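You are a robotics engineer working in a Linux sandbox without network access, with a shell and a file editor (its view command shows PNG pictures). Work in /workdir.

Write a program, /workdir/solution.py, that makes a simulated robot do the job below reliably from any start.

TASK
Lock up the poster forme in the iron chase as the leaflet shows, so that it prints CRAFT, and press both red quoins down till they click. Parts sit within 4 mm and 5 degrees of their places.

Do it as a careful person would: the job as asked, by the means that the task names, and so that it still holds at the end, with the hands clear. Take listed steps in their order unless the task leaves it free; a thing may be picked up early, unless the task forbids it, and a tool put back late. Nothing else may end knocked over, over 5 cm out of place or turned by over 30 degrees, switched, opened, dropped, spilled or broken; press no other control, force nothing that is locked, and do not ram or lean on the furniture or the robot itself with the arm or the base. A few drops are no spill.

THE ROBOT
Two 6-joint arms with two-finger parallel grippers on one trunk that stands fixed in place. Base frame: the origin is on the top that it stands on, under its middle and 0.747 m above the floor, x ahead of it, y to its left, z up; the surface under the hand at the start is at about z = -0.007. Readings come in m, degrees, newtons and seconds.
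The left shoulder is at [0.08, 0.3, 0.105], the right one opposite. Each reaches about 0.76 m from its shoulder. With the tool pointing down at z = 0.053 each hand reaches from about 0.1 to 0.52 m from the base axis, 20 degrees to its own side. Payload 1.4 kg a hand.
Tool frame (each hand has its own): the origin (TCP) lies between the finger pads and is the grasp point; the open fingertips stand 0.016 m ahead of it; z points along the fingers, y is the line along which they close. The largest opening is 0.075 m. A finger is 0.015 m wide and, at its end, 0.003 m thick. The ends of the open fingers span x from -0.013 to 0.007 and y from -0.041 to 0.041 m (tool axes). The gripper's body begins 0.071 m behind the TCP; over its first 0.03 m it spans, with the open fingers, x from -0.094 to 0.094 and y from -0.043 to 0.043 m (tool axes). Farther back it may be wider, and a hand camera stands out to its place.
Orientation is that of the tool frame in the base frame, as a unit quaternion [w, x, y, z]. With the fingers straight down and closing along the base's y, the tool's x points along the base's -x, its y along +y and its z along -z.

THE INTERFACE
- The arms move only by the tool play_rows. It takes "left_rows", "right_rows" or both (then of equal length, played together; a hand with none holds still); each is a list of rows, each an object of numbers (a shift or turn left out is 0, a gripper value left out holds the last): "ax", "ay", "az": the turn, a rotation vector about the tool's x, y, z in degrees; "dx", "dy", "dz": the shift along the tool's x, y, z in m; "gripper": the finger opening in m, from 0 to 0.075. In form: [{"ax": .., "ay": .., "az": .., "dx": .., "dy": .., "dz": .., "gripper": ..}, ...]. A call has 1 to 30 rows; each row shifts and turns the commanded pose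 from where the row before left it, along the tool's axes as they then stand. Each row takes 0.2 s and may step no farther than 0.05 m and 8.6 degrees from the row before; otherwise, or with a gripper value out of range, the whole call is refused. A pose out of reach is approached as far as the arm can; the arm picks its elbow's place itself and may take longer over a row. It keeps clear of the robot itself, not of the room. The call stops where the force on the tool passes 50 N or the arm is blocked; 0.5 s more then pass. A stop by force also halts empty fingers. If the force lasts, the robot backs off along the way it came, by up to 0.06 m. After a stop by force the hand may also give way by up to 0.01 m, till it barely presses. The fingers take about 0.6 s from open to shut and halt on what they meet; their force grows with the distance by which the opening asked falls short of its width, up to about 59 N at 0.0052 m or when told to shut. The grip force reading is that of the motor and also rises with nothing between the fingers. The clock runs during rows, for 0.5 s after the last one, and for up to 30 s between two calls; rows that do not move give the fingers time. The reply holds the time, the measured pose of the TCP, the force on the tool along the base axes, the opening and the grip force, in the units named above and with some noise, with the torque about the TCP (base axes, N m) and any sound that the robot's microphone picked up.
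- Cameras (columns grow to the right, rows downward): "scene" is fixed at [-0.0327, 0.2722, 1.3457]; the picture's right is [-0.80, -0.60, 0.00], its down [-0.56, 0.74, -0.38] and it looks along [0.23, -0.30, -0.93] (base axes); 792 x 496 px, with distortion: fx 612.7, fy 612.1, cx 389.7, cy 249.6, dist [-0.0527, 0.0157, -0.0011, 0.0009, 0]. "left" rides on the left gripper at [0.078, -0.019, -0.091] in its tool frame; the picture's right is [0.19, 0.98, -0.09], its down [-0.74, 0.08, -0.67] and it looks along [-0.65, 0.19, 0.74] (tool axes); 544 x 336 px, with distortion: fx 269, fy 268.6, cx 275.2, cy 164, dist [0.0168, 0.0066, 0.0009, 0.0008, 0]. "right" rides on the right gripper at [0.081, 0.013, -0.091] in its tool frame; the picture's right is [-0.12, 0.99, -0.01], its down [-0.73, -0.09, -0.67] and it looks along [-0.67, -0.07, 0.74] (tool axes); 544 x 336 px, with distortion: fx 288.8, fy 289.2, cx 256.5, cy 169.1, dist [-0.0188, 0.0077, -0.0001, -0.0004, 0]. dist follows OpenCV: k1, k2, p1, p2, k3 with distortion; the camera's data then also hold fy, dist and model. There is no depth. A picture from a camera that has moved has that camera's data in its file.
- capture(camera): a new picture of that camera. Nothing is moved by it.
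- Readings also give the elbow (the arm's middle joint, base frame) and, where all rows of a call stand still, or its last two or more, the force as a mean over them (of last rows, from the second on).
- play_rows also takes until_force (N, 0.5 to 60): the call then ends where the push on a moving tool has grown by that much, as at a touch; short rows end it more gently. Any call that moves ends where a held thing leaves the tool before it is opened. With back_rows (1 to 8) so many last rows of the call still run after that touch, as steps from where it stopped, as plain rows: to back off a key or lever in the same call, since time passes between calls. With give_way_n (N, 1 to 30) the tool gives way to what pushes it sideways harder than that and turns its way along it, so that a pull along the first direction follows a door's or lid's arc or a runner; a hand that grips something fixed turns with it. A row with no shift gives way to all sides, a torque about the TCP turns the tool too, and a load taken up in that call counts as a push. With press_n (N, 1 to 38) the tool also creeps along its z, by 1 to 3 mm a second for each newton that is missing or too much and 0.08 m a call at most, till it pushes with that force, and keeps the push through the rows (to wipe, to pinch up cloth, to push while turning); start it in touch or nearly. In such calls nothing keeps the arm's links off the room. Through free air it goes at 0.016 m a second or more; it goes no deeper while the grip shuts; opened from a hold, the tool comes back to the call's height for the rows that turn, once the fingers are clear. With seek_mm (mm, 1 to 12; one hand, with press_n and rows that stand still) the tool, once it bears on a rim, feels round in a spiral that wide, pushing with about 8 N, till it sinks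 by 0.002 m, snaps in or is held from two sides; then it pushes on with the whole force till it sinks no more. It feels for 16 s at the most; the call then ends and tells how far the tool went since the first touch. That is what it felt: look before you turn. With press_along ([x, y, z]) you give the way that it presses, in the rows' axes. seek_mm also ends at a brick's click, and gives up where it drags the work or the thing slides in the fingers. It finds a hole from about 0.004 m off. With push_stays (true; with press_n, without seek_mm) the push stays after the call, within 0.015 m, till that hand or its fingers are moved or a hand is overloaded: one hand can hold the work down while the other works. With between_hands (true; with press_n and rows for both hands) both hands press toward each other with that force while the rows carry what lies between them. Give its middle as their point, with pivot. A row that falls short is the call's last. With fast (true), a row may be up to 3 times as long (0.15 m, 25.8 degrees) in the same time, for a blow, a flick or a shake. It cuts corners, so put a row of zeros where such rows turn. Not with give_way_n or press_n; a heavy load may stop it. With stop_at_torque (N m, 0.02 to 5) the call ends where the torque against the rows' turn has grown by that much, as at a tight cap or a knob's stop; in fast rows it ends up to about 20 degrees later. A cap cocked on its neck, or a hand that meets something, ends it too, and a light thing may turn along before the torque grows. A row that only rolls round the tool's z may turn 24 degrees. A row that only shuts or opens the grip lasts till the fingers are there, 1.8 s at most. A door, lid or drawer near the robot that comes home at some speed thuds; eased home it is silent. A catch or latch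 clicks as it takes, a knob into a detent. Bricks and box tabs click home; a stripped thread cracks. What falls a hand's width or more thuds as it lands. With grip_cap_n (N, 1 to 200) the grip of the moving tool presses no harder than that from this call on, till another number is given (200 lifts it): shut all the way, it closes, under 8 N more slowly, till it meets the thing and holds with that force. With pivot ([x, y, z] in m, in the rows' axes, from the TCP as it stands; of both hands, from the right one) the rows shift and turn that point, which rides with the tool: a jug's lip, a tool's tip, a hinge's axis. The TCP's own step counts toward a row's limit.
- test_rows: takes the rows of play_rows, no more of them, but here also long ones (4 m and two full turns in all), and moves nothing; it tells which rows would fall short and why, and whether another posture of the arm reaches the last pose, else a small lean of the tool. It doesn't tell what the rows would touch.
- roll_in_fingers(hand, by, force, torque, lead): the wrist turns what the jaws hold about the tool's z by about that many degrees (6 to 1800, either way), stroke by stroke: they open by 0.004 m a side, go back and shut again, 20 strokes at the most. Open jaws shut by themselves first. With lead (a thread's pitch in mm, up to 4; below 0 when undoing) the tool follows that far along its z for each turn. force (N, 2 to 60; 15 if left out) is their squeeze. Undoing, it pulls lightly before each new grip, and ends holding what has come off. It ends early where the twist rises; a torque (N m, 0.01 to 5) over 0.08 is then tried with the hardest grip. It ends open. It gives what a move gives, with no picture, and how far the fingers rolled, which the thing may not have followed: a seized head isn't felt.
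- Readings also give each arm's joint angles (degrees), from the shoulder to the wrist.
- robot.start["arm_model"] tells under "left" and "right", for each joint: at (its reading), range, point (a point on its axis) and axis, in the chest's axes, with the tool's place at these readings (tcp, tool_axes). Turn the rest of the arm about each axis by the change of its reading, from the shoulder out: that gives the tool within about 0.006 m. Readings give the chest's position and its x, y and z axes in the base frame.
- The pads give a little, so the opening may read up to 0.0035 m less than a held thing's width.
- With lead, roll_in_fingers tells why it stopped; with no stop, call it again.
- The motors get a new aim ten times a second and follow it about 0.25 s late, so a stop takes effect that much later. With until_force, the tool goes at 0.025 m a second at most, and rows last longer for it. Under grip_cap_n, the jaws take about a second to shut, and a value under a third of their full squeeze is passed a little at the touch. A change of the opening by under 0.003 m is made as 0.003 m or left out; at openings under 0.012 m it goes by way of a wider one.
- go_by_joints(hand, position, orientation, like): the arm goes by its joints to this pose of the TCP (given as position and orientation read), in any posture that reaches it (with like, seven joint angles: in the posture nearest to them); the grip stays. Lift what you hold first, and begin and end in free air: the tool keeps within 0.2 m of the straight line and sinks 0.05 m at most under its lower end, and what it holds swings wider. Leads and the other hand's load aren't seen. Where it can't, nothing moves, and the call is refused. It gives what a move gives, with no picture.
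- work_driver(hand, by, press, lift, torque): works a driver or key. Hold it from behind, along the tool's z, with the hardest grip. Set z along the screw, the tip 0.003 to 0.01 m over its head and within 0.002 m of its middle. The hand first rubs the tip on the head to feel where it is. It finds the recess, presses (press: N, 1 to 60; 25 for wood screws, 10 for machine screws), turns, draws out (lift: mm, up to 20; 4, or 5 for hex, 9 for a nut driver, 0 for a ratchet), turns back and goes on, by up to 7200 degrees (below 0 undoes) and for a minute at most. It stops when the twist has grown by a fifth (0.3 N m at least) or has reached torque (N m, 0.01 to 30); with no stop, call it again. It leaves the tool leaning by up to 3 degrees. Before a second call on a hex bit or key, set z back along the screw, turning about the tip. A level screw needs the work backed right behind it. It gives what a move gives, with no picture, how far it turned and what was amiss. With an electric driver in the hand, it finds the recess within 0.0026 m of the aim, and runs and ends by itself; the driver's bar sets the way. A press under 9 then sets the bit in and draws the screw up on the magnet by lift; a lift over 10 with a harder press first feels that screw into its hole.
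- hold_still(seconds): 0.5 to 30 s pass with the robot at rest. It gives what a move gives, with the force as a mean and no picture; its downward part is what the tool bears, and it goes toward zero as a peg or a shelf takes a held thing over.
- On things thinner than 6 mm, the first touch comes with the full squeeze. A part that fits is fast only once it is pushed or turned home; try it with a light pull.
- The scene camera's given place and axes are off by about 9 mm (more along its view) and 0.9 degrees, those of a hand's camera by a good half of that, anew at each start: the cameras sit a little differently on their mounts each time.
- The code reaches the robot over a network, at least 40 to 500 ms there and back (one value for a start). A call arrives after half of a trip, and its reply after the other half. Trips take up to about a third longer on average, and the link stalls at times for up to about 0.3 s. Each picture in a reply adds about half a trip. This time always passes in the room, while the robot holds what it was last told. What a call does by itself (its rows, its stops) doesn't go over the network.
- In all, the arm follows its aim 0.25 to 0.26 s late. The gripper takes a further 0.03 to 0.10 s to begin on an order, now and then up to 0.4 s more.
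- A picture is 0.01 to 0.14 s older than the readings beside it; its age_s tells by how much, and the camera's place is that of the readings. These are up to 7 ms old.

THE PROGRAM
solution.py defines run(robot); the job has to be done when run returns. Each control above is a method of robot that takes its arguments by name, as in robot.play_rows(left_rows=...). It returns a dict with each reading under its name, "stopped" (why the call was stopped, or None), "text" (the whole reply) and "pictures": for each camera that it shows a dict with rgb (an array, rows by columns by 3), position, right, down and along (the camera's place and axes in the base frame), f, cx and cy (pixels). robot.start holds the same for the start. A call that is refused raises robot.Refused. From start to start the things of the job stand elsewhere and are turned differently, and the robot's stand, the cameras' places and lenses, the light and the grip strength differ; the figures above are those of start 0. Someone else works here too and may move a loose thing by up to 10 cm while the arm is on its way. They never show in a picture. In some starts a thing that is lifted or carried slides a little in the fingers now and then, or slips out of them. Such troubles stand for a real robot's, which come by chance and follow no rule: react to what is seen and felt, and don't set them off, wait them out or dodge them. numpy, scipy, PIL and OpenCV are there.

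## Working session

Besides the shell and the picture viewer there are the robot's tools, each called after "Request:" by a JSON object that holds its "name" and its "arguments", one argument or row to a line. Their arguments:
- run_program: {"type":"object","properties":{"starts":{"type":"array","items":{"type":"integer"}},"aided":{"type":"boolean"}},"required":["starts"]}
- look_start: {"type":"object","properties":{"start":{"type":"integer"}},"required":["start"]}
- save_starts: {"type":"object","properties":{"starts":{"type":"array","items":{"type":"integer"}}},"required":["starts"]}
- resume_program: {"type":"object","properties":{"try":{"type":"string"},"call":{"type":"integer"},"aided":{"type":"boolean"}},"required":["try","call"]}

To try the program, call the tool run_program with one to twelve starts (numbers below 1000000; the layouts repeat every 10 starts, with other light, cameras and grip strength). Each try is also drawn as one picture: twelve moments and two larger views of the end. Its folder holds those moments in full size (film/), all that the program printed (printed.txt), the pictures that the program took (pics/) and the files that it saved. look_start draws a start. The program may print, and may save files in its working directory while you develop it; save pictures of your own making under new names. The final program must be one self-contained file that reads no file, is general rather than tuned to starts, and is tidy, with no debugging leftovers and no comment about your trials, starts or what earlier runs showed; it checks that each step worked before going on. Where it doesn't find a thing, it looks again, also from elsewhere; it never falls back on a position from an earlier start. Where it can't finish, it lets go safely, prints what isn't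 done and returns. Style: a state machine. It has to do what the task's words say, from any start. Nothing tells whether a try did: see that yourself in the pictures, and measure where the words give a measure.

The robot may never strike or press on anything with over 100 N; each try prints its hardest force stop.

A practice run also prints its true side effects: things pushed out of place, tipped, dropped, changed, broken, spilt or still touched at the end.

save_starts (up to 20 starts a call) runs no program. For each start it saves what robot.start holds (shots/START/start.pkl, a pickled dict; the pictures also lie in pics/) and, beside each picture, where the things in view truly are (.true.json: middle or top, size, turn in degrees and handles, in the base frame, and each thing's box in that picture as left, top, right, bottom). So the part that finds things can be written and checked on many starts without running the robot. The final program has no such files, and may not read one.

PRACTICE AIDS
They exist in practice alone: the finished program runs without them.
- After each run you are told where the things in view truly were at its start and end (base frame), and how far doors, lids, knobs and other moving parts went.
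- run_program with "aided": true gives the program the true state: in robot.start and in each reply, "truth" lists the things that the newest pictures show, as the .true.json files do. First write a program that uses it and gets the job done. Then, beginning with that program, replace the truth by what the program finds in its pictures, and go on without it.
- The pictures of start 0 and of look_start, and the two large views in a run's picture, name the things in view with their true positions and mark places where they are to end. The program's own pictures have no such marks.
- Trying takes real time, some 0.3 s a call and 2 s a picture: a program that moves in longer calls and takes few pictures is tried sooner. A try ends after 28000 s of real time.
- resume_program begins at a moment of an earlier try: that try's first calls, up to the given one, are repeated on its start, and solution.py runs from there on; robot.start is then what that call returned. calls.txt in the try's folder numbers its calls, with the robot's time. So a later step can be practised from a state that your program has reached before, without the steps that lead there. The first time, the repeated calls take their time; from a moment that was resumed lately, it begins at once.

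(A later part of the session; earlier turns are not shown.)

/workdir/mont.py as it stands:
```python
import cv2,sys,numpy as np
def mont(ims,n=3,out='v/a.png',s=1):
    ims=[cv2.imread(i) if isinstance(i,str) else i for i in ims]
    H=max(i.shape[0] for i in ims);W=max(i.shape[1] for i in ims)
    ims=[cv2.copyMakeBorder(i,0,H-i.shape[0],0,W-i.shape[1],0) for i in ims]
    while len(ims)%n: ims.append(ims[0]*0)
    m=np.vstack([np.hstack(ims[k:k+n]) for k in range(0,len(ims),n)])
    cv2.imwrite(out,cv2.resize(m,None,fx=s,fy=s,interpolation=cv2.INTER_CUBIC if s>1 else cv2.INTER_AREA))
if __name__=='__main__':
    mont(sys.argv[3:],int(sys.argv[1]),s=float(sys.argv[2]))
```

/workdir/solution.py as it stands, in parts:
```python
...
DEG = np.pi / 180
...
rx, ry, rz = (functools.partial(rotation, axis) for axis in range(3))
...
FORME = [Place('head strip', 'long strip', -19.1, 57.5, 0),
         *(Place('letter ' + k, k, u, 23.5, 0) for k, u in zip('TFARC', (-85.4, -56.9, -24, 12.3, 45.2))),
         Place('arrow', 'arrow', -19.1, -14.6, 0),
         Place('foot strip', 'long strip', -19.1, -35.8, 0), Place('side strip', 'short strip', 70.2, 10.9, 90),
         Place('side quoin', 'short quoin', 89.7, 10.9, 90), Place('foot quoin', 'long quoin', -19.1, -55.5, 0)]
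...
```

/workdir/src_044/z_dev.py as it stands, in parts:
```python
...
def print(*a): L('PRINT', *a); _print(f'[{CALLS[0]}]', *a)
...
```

Request:
{"name": "run_program", "arguments": {
  "starts": [7310,7311,7312,7313,7314,7315,7316,7317,7318,7319]
}}

```text
start 7310: the program ran to its end; ended at 989 s after 560 calls; force stops 0; side effects: none; picture: runs/046_start7310/film.png
truly, at the start (base frame, m): iron chase middle [0.3, -0.091, 0.001], turned -86.0 degrees; wooden t letter middle [0.451, 0.082, 0.005], turned 70.0 degrees; wooden f letter middle [0.058, 0.151, 0.005], turned 25.0 degrees; wooden a letter middle [0.255, 0.108, 0.005], turned -56.0 degrees; wooden r letter middle [0.424, -0.132, 0.005], turned -162.0 degrees; wooden c letter middle [0.31, 0.162, 0.005], turned 84.0 degrees; wooden arrow block middle [0.269, -0.256, 0.005], turned -7.0 degrees; long furniture strip middle [0.136, -0.465, 0.001], turned -53.0 degrees; long furniture strip middle [0.289, -0.348, 0.001], turned 4.0 degrees; short furniture strip middle [0.426, -0.423, 0.001], turned -120.0 degrees; long wedge quoin middle [0.153, -0.009, 0.004], turned 70.0 degrees; short wedge quoin middle [0.153, 0.115, 0.004], turned -31.0 degrees; wooden k letter middle [0.387, 0.303, 0.005], turned -68.0 degrees; wooden e letter middle [0.36, 0.231, 0.006], turned -111.0 degrees; cardboard core middle [0.327, -0.574, 0.126], turned 11.0 degrees; tub middle [0.644, -0.452, 0.057], turned -110.0 degrees
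truly, at the end (base frame, m): iron chase middle [0.3, -0.091, 0.001], turned -86.0 degrees; wooden t letter middle [0.316, -0.008, 0.008], turned -86.0 degrees; wooden f letter middle [0.318, -0.035, 0.008], turned -86.0 degrees; wooden a letter middle [0.321, -0.066, 0.008], turned -86.0 degrees; wooden r letter middle [0.323, -0.101, 0.008], turned -86.0 degrees; wooden c letter middle [0.326, -0.133, 0.008], turned -86.0 degrees; wooden arrow block middle [0.284, -0.074, 0.008], turned -86.0 degrees; long furniture strip middle [0.264, -0.076, 0.005], turned 94.0 degrees; long furniture strip middle [0.354, -0.069, 0.005], turned 94.0 degrees; short furniture strip middle [0.315, -0.158, 0.005], turned -176.0 degrees; long wedge quoin middle [0.245, -0.077, 0.008], turned 95.0 degrees; short wedge quoin middle [0.316, -0.177, 0.008], turned -85.0 degrees; cardboard core middle [0.327, -0.574, 0.126], turned 11.0 degrees; wooden e letter middle [0.36, 0.231, 0.006], turned -111.0 degrees; chemical bottle middle [0.457, -0.616, 0.1], turned -164.0 degrees
The forme is locked up.

start 7311: the program ran to its end; ended at 932 s after 517 calls; force stops 0; side effects: none; picture: runs/046_start7311/film.png
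truly, at the start (base frame, m): iron chase middle [0.287, -0.169, -0.002], turned -89.0 degrees; wooden t letter middle [0.243, 0.064, 0.001], turned 113.0 degrees; wooden f letter middle [0.094, -0.105, 0.001], turned -145.0 degrees; wooden a letter middle [0.126, 0.041, 0.001], turned 82.0 degrees; wooden r letter middle [0.116, 0.17, 0.001], turned 23.0 degrees; wooden c letter middle [0.379, 0.021, 0.001], turned 177.0 degrees; wooden arrow block middle [0.327, -0.317, 0.001], turned 179.0 degrees; long furniture strip middle [0.127, -0.58, -0.002], turned 19.0 degrees; long furniture strip middle [0.285, -0.407, -0.002], turned 7.0 degrees; short furniture strip middle [0.318, -0.476, -0.002], turned 0.0 degrees; long wedge quoin middle [0.169, -0.364, 0.001], turned 82.0 degrees; short wedge quoin middle [0.046, 0.089, 0.001], turned 31.0 degrees; wooden k letter middle [0.413, 0.161, 0.001], turned -120.0 degrees; wooden e letter middle [0.32, 0.128, 0.002], turned -102.0 degrees; poster forme leaflet middle [0.576, -0.119, 0.123], turned -86.0 degrees; developer tank middle [0.352, -0.71, 0.055], turned -4.0 degrees
truly, at the end (base frame, m): iron chase middle [0.288, -0.169, -0.002], turned -89.0 degrees; wooden t letter middle [0.309, -0.086, 0.005], turned -89.0 degrees; wooden f letter middle [0.309, -0.113, 0.005], turned -89.0 degrees; wooden a letter middle [0.31, -0.145, 0.005], turned -89.0 degrees; wooden r letter middle [0.311, -0.18, 0.005], turned -89.0 degrees; wooden c letter middle [0.312, -0.212, 0.005], turned -89.0 degrees; wooden arrow block middle [0.273, -0.151, 0.005], turned -89.0 degrees; long furniture strip middle [0.253, -0.151, 0.002], turned -89.0 degrees; long furniture strip middle [0.343, -0.149, 0.002], turned 91.0 degrees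; short furniture strip middle [0.3, -0.237, 0.002], turned 1.0 degrees; long wedge quoin middle [0.233, -0.152, 0.005], turned 92.0 degrees; short wedge quoin middle [0.3, -0.256, 0.005], turned -88.0 degrees; wooden k letter middle [0.413, 0.161, 0.001], turned -120.0 degrees; developer tank middle [0.352, -0.71, 0.055], turned -4.0 degrees; cardboard core middle [0.018, -0.739, 0.135], turned 144.0 degrees
The forme is locked up.

start 7312: the program ran to its end; ended at 938 s after 558 calls; force stops 0; side effects: none; picture: runs/046_start7312/film.png
truly, at the start (base frame, m): iron chase middle [0.3, 0.137, 0.002], turned -112.0 degrees; wooden t letter middle [0.453, 0.539, 0.006], turned -85.0 degrees; wooden f letter middle [0.382, 0.321, 0.006], turned 103.0 degrees; wooden a letter middle [0.175, 0.228, 0.006], turned -117.0 degrees; wooden r letter middle [0.115, 0.158, 0.006], turned -51.0 degrees; wooden c letter middle [0.274, 0.4, 0.006], turned 36.0 degrees; wooden arrow block middle [0.337, -0.05, 0.006], turned -11.0 degrees; long furniture strip middle [0.335, -0.122, 0.002], turned 11.0 degrees; long furniture strip middle [0.151, -0.042, 0.002], turned 80.0 degrees; short furniture strip middle [0.236, -0.291, 0.002], turned -101.0 degrees; long wedge quoin middle [0.445, 0.094, 0.005], turned -59.0 degrees; short wedge quoin middle [0.279, 0.326, 0.005], turned 73.0 degrees; wooden k letter middle [0.426, 0.39, 0.005], turned -114.0 degrees; wooden e letter middle [0.351, 0.42, 0.008], turned 63.0 degrees; poster forme leaflet middle [0.606, 0.005, 0.127], turned -98.0 degrees
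truly, at the end (base frame, m): iron chase middle [0.304, 0.136, 0.002], turned -112.0 degrees; wooden t letter middle [0.357, 0.204, 0.01], turned -112.0 degrees; wooden f letter middle [0.346, 0.178, 0.01], turned -112.0 degrees; wooden a letter middle [0.334, 0.149, 0.01], turned -112.0 degrees; wooden r letter middle [0.321, 0.116, 0.01], turned -112.0 degrees; wooden c letter middle [0.309, 0.086, 0.01], turned -112.0 degrees; wooden arrow block middle [0.298, 0.158, 0.01], turned -112.0 degrees; long furniture strip middle [0.278, 0.166, 0.006], turned -112.0 degrees; long furniture strip middle [0.363, 0.132, 0.006], turned -112.0 degrees; short furniture strip middle [0.288, 0.068, 0.006], turned 158.0 degrees; long wedge quoin middle [0.261, 0.173, 0.009], turned -112.0 degrees; short wedge quoin middle [0.281, 0.051, 0.009], turned -113.0 degrees; wooden e letter middle [0.351, 0.42, 0.008], turned 63.0 degrees; wooden k letter middle [0.426, 0.39, 0.005], turned -114.0 degrees
The forme is locked up.

start 7313: the program ran to its end; ended at 1077 s after 564 calls; force stops 0; side effects: none; picture: runs/046_start7313/film.png
truly, at the start (base frame, m): iron chase middle [0.292, 0.066, -0.001], turned -81.0 degrees; wooden t letter middle [0.156, 0.286, 0.003], turned 36.0 degrees; wooden f letter middle [0.312, 0.245, 0.003], turned -47.0 degrees; wooden r letter middle [0.323, 0.315, 0.003], turned -85.0 degrees; wooden c letter middle [0.078, 0.158, 0.003], turned -165.0 degrees; wooden arrow block middle [0.376, -0.067, 0.003], turned 5.0 degrees; long furniture strip middle [0.389, -0.148, -0.001], turned 8.0 degrees; long furniture strip middle [0.198, -0.177, -0.001], turned -13.0 degrees; short furniture strip middle [0.466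, -0.281, -0.001], turned 35.0 degrees; long wedge quoin middle [0.457, 0.163, 0.002], turned -103.0 degrees; short wedge quoin middle [0.219, 0.299, 0.002], turned 0.0 degrees; cardboard core middle [0.528, -0.419, 0.137], turned -123.0 degrees; wooden k letter middle [0.44, 0.431, 0.003], turned -108.0 degrees; wooden e letter middle [0.285, 0.411, 0.018], turned -122.0 degrees; poster forme leaflet middle [0.618, 0.136, 0.124], turned -96.0 degrees; developer tank middle [0.513, 0.551, 0.057], turned -150.0 degrees
truly, at the end (base frame, m): iron chase middle [0.292, 0.068, -0.001], turned -81.0 degrees; wooden t letter middle [0.301, 0.152, 0.006], turned -81.0 degrees; wooden f letter middle [0.305, 0.126, 0.006], turned -81.0 degrees; wooden a letter middle [0.311, 0.095, 0.006], turned -81.0 degrees; wooden r letter middle [0.316, 0.061, 0.006], turned -81.0 degrees; wooden c letter middle [0.321, 0.03, 0.006], turned -81.0 degrees; wooden arrow block middle [0.275, 0.084, 0.006], turned -81.0 degrees; long furniture strip middle [0.255, 0.081, 0.003], turned 99.0 degrees; long furniture strip middle [0.343, 0.095, 0.003], turned -81.0 degrees; short furniture strip middle [0.312, 0.004, 0.003], turned 9.0 degrees; long wedge quoin middle [0.237, 0.077, 0.006], turned -80.0 degrees; short wedge quoin middle [0.317, -0.014, 0.006], turned -82.0 degrees; wooden e letter middle [0.285, 0.411, 0.018], turned -122.0 degrees; tub middle [0.271, 0.601, 0.056], turned -173.0 degrees; wooden k letter middle [0.44, 0.431, 0.003], turned -108.0 degrees; cardboard core middle [0.528, -0.419, 0.137], turned -123.0 degrees
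PICK: the long strip is not where it was
SET: the left arm stopped: stopped in row 9 (left hand): the held thing left the tool; the commanded pose is now the measured one
RECOVER: the arrow is not where it was
The forme is locked up.

start 7314: the program ran to its end; ended at 855 s after 553 calls; force stops 0; side effects: none; picture: runs/046_start7314/film.png
truly, at the start (base frame, m): iron chase middle [0.32, 0.145, 0.001], turned -78.0 degrees; wooden t letter middle [0.163, 0.259, 0.005], turned -166.0 degrees; wooden f letter middle [0.122, 0.532, 0.005], turned 31.0 degrees; wooden a letter middle [0.282, 0.405, 0.005], turned -112.0 degrees; wooden r letter middle [0.455, 0.304, 0.005], turned 161.0 degrees; wooden c letter middle [0.303, 0.337, 0.005], turned 32.0 degrees; wooden arrow block middle [0.486, -0.089, 0.005], turned -77.0 degrees; long furniture strip middle [0.234, -0.022, 0.001], turned 167.0 degrees; long furniture strip middle [0.301, -0.093, 0.001], turned 164.0 degrees; short furniture strip middle [0.149, -0.175, 0.001], turned 117.0 degrees; long wedge quoin middle [0.475, 0.171, 0.004], turned 114.0 degrees; short wedge quoin middle [0.36, 0.602, 0.004], turned -120.0 degrees; wooden k letter middle [0.477, 0.442, 0.012], turned 121.0 degrees; wooden e letter middle [0.315, 0.5, 0.006], turned -59.0 degrees; oil can middle [0.662, -0.313, 0.087], turned -139.0 degrees; poster forme leaflet middle [0.634, 0.136, 0.126], turned -94.0 degrees
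truly, at the end (base frame, m): iron chase middle [0.321, 0.146, 0.001], turned -79.0 degrees; wooden t letter middle [0.327, 0.229, 0.009], turned -79.0 degrees; wooden f letter middle [0.333, 0.203, 0.009], turned -79.0 degrees; wooden a letter middle [0.339, 0.173, 0.009], turned -79.0 degrees; wooden r letter middle [0.345, 0.139, 0.009], turned -79.0 degrees; wooden c letter middle [0.352, 0.108, 0.009], turned -79.0 degrees; wooden arrow block middle [0.304, 0.161, 0.009], turned -79.0 degrees; long furniture strip middle [0.371, 0.174, 0.005], turned 101.0 degrees; long furniture strip middle [0.285, 0.157, 0.005], turned 101.0 degrees; short furniture strip middle [0.345, 0.083, 0.005], turned 11.0 degrees; long wedge quoin middle [0.266, 0.153, 0.008], turned 102.0 degrees; short wedge quoin middle [0.348, 0.065, 0.008], turned 102.0 degrees; wooden e letter middle [0.315, 0.5, 0.006], turned -59.0 degrees; cardboard core middle [0.006, 0.647, 0.139], turned -43.0 degrees; wooden k letter middle [0.477, 0.442, 0.012], turned 121.0 degrees
The forme is locked up.

start 7315: the program ran to its end; ended at 898 s after 572 calls; force stops 0; side effects: none; picture: runs/046_start7315/film.png
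truly, at the start (base frame, m): iron chase middle [0.292, -0.171, 0.001], turned -93.0 degrees; wooden t letter middle [0.52, -0.033, 0.005], turned -86.0 degrees; wooden f letter middle [0.369, 0.055, 0.005], turned 30.0 degrees; wooden a letter middle [0.199, 0.158, 0.005], turned 86.0 degrees; wooden r letter middle [0.296, 0.237, 0.005], turned -166.0 degrees; wooden c letter middle [0.189, 0.046, 0.005], turned -31.0 degrees; wooden arrow block middle [0.345, -0.363, 0.005], turned 8.0 degrees; long furniture strip middle [0.141, -0.179, 0.001], turned 82.0 degrees; long furniture strip middle [0.326, -0.501, 0.001], turned -121.0 degrees; short furniture strip middle [0.105, -0.52, 0.001], turned -75.0 degrees; long wedge quoin middle [0.419, -0.193, 0.004], turned -94.0 degrees; short wedge quoin middle [0.434, -0.037, 0.004], turned -174.0 degrees; poster forme leaflet middle [0.567, -0.31, 0.126], turned -95.0 degrees; wooden e letter middle [0.334, 0.117, 0.006], turned -58.0 degrees; wooden k letter middle [0.468, 0.099, 0.005], turned -144.0 degrees; developer tank middle [0.677, 0.073, 0.058], turned 129.0 degrees
truly, at the end (base frame, m): iron chase middle [0.295, -0.167, 0.001], turned -94.0 degrees; wooden t letter middle [0.325, -0.08, 0.009], turned -94.0 degrees; wooden f letter middle [0.323, -0.109, 0.009], turned -94.0 degrees; wooden a letter middle [0.321, -0.144, 0.009], turned -94.0 degrees; wooden r letter middle [0.319, -0.182, 0.009], turned -94.0 degrees; wooden c letter middle [0.317, -0.216, 0.009], turned -94.0 degrees; wooden arrow block middle [0.281, -0.146, 0.009], turned -94.0 degrees; long furniture strip middle [0.259, -0.145, 0.006], turned 86.0 degrees; long furniture strip middle [0.356, -0.151, 0.006], turned 86.0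 degrees; short furniture strip middle [0.301, -0.241, 0.006], turned -4.0 degrees; long wedge quoin middle [0.238, -0.144, 0.009], turned -94.0 degrees; short wedge quoin middle [0.3, -0.262, 0.009], turned 87.0 degrees; poster forme leaflet middle [0.567, -0.31, 0.126], turned -95.0 degrees; wooden e letter middle [0.334, 0.117, 0.006], turned -58.0 degrees
SET: the long quoin has shifted in the fingers
The forme is locked up.

start 7316: the program ran to its end; ended at 1101 s after 555 calls; force stops 0; side effects: none; picture: runs/046_start7316/film.png
truly, at the start (base frame, m): iron chase middle [0.304, -0.168, -0.002], turned -81.0 degrees; wooden t letter middle [0.167, 0.001, 0.002], turned 108.0 degrees; wooden f letter middle [0.181, -0.248, 0.002], turned -140.0 degrees; wooden a letter middle [0.309, 0.213, 0.002], turned 146.0 degrees; wooden r letter middle [0.103, 0.097, 0.002], turned 76.0 degrees; wooden c letter middle [0.466, 0.121, 0.002], turned 36.0 degrees; wooden arrow block middle [0.218, -0.41, 0.002], turned -155.0 degrees; long furniture strip middle [0.335, -0.502, -0.002], turned 6.0 degrees; long furniture strip middle [0.259, -0.462, -0.002], turned 12.0 degrees; short furniture strip middle [0.347, -0.608, -0.002], turned -139.0 degrees; long wedge quoin middle [0.094, -0.143, 0.001], turned 72.0 degrees; short wedge quoin middle [0.201, 0.069, 0.001], turned -71.0 degrees; wooden k letter middle [0.392, 0.101, 0.002], turned -53.0 degrees
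truly, at the end (base frame, m): iron chase middle [0.304, -0.168, -0.002], turned -81.0 degrees; wooden t letter middle [0.313, -0.082, 0.006], turned -81.0 degrees; wooden a letter middle [0.323, -0.141, 0.006], turned -81.0 degrees; wooden r letter middle [0.329, -0.176, 0.006], turned -81.0 degrees; wooden c letter middle [0.334, -0.208, 0.006], turned -81.0 degrees; wooden arrow block middle [0.287, -0.152, 0.006], turned -81.0 degrees; long furniture strip middle [0.356, -0.14, 0.002], turned -81.0 degrees; long furniture strip middle [0.266, -0.155, 0.002], turned 99.0 degrees; short furniture strip middle [0.325, -0.234, 0.002], turned 9.0 degrees; short wedge quoin middle [0.328, -0.253, 0.006], turned -81.0 degrees; wooden e letter middle [0.246, 0.153, 0.002], turned -61.0 degrees; poster forme leaflet middle [0.557, -0.274, 0.123], turned -92.0 degrees; wooden k letter middle [0.392, 0.101, 0.002], turned -53.0 degrees
The forme is locked up.

start 7317: the program ran to its end; ended at 941 s after 534 calls; force stops 0; side effects: none; picture: runs/046_start7317/film.png
truly, at the start (base frame, m): iron chase middle [0.326, 0.219, 0.003], turned -97.0 degrees; wooden f letter middle [0.336, 0.432, 0.007], turned -177.0 degrees; wooden a letter middle [0.162, 0.241, 0.007], turned 20.0 degrees; wooden r letter middle [0.192, 0.371, 0.007], turned -161.0 degrees; wooden c letter middle [0.377, 0.619, 0.007], turned -109.0 degrees; wooden arrow block middle [0.305, 0.074, 0.007], turned -8.0 degrees; long furniture strip middle [0.264, -0.008, 0.003], turned 17.0 degrees; long furniture strip middle [0.463, 0.333, 0.003], turned -68.0 degrees; short furniture strip middle [0.366, -0.184, 0.003], turned 146.0 degrees; long wedge quoin middle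 [0.38, -0.066, 0.006], turned -62.0 degrees; short wedge quoin middle [0.19, 0.135, 0.006], turned 59.0 degrees; tub middle [0.566, -0.279, 0.06], turned -160.0 degrees; wooden k letter middle [0.463, 0.491, 0.015], turned 115.0 degrees; poster forme leaflet middle [0.612, 0.166, 0.128], turned -96.0 degrees; wooden e letter middle [0.308, 0.515, 0.006], turned -50.0 degrees; developer tank middle [0.566, 0.573, 0.061], turned 59.0 degrees
truly, at the end (base frame, m): iron chase middle [0.329, 0.222, 0.003], turned -97.0 degrees; wooden t letter middle [0.361, 0.301, 0.011], turned -97.0 degrees; wooden f letter middle [0.358, 0.273, 0.011], turned -97.0 degrees; wooden a letter middle [0.354, 0.242, 0.011], turned -97.0 degrees; wooden r letter middle [0.35, 0.208, 0.011], turned -97.0 degrees; wooden c letter middle [0.346, 0.176, 0.011], turned -97.0 degrees; wooden arrow block middle [0.317, 0.242, 0.011], turned -97.0 degrees; long furniture strip middle [0.386, 0.234, 0.007], turned -97.0 degrees; long furniture strip middle [0.297, 0.245, 0.007], turned -97.0 degrees; short furniture strip middle [0.33, 0.154, 0.007], turned 173.0 degrees; long wedge quoin middle [0.278, 0.247, 0.01], turned 83.0 degrees; short wedge quoin middle [0.328, 0.136, 0.01], turned -98.0 degrees; wooden e letter middle [0.308, 0.515, 0.006], turned -50.0 degrees; wooden k letter middle [0.463, 0.491, 0.015], turned 115.0 degrees; cardboard core middle [0.31, 0.74, 0.141], turned -172.0 degrees; tub middle [0.566, -0.279, 0.06], turned -160.0 degrees
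PICK: the long strip is not where it was
The forme is locked up.

start 7318: the program ran to its end; ended at 1016 s after 553 calls; force stops 0; side effects: none; picture: runs/046_start7318/film.png
truly, at the start (base frame, m): 
truly, at the end (base frame, m): 
The forme is locked up.

start 7319: the program ran to its end; ended at 833 s after 507 calls; force stops 0; side effects: none; picture: runs/046_start7319/film.png
truly, at the start (base frame, m): iron chase middle [0.23, 0.178, 0.003], turned -78.0 degrees; wooden t letter middle [0.284, 0.481, 0.007], turned 37.0 degrees; wooden f letter middle [0.39, 0.325, 0.007], turned -104.0 degrees; wooden a letter middle [0.445, 0.267, 0.007], turned -28.0 degrees; wooden r letter middle [0.369, 0.153, 0.007], turned 97.0 degrees; wooden arrow block middle [0.349, -0.03, 0.007], turned -41.0 degrees; long furniture strip middle [0.127, -0.036, 0.003], turned -159.0 degrees; long furniture strip middle [0.337, -0.133, 0.003], turned -71.0 degrees; short furniture strip middle [0.201, -0.159, 0.003], turned 43.0 degrees; long wedge quoin middle [0.292, 0.363, 0.006], turned -139.0 degrees; short wedge quoin middle [0.377, 0.518, 0.006], turned -143.0 degrees; wooden k letter middle [0.441, 0.408, 0.007], turned -88.0 degrees; wooden e letter middle [0.355, 0.457, 0.007], turned -109.0 degrees; oil can middle [0.602, 0.469, 0.089], turned 42.0 degrees; poster forme leaflet middle [0.607, 0.033, 0.128], turned -93.0 degrees; developer tank middle [0.088, 0.614, 0.061], turned 125.0 degrees
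truly, at the end (base frame, m): iron chase middle [0.238, 0.181, 0.003], turned -77.0 degrees; wooden t letter middle [0.242, 0.263, 0.01], turned -77.0 degrees; wooden f letter middle [0.247, 0.238, 0.01], turned -77.0 degrees; wooden a letter middle [0.254, 0.208, 0.01], turned -77.0 degrees; wooden r letter middle [0.262, 0.175, 0.01], turned -77.0 degrees; wooden c letter middle [0.268, 0.146, 0.01], turned -77.0 degrees; wooden arrow block middle [0.221, 0.196, 0.01], turned -77.0 degrees; long furniture strip middle [0.286, 0.21, 0.007], turned 103.0 degrees; long furniture strip middle [0.202, 0.191, 0.007], turned -77.0 degrees; short furniture strip middle [0.262, 0.12, 0.007], turned 13.0 degrees; long wedge quoin middle [0.184, 0.187, 0.01], turned 103.0 degrees; short wedge quoin middle [0.266, 0.103, 0.01], turned 103.0 degrees; wooden e letter middle [0.355, 0.457, 0.007], turned -109.0 degrees; wooden k letter middle [0.441, 0.408, 0.007], turned -88.0 degrees; developer tank middle [0.088, 0.614, 0.061], turned 125.0 degrees
The forme is locked up.
```

```bash
cd /workdir; export OMP_NUM_THREADS=1; cat > t36.py <<'E'
from dv import *
D={7310:(.959,-86,"300 -91 316 -8 318 -35 321 -66 323 -101 326 -133 284 -74 354 -69 264 -76 315 -158 245 -77 316 -177"),
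7311:(.963,-89,"288 -169 309 -86 309 -113 310 -145 311 -180 312 -212 273 -151 343 -149 253 -151 300 -237 233 -152 300 -256"),
7312:(.963,-112,"304 136 357 204 346 178 334 149 321 116 309 86 298 158 363 132 278 166 288 68 261 173 281 51"),
7313:(.949,-81,"292 68 301 152 305 126 311 95 316 61 321 30 275 84 343 95 255 81 312 4 237 77 317 -14"),
7314:(.94,-79,"321 146 327 229 333 203 339 173 345 139 352 108 304 161 371 174 285 157 345 83 266 153 348 65"),
7315:(1.043,-94,"295 -167 325 -80 323 -109 321 -144 319 -182 317 -216 281 -146 356 -151 259 -145 301 -241 238 -144 300 -262"),
7316:(.973,-81,"304 -168 313 -82 nan nan 323 -141 329 -176 334 -208 287 -152 356 -140 266 -155 325 -234 nan nan 328 -253"),
7317:(.953,-97,"329 222 361 301 358 273 354 242 350 208 346 176 317 242 386 234 297 245 330 154 278 247 328 136"),
7319:(.921,-77,"238 181 242 263 247 238 254 208 262 175 268 146 221 196 286 210 202 191 262 120 184 187 266 103")}
order=[1,2,3,4,5,6,0,7,8,10,9]
for s,(k,yaw,t) in D.items():
    P=np.array(t.split(),float).reshape(-1,2);L=(P[1:]-P[0])@rz(yaw*DEG)[:2,:2]
    e=np.linalg.norm(L-np.array([(FORME[i].u,FORME[i].v) for i in order])*k,axis=1);print(s,'max',np.nanmax(e).round(1),end='; ')
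ims=[]
for s in (7316,7318):
    im=cv2.imread(sorted(glob.glob(f'runs/046_start{s}/pics/*.png'))[-1]);cv2.putText(im,str(s),(4,18),0,.6,(0,255,0),2)
    ims+=[im,cv2.resize(cv2.imread(sorted(glob.glob(f'runs/046_start{s}/film/*.png'))[-1]),(544,336),interpolation=cv2.INTER_AREA)]
mont(ims,2,'v/a.png')
E
python3 t36.py; cmp solution.py runs/046_start7319/solution.py && echo same; grep -n "open(\|pickle\|truth\|import os" solution.py; grep -c "print(" solution.py
```

```text
7310 max 1.0; 7311 max 1.3; 7312 max 1.4; 7313 max 1.5; 7314 max 1.4; 7315 max 1.1; 7316 max 1.0; 7317 max 1.2; 7319 max 1.1; same
2
```

View /workdir/v/a.png

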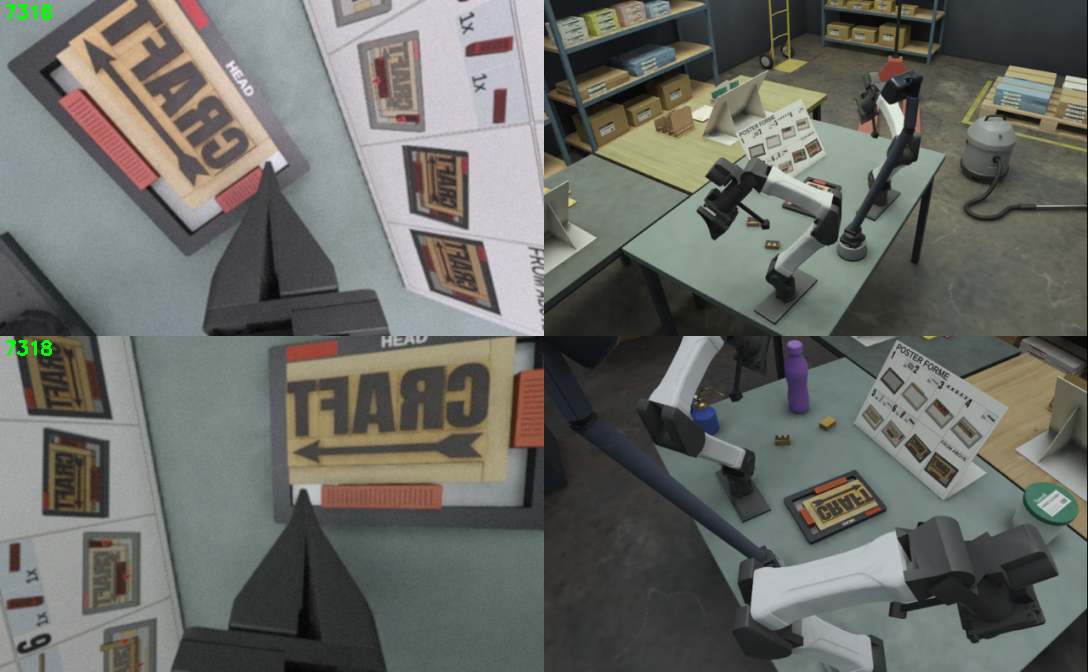

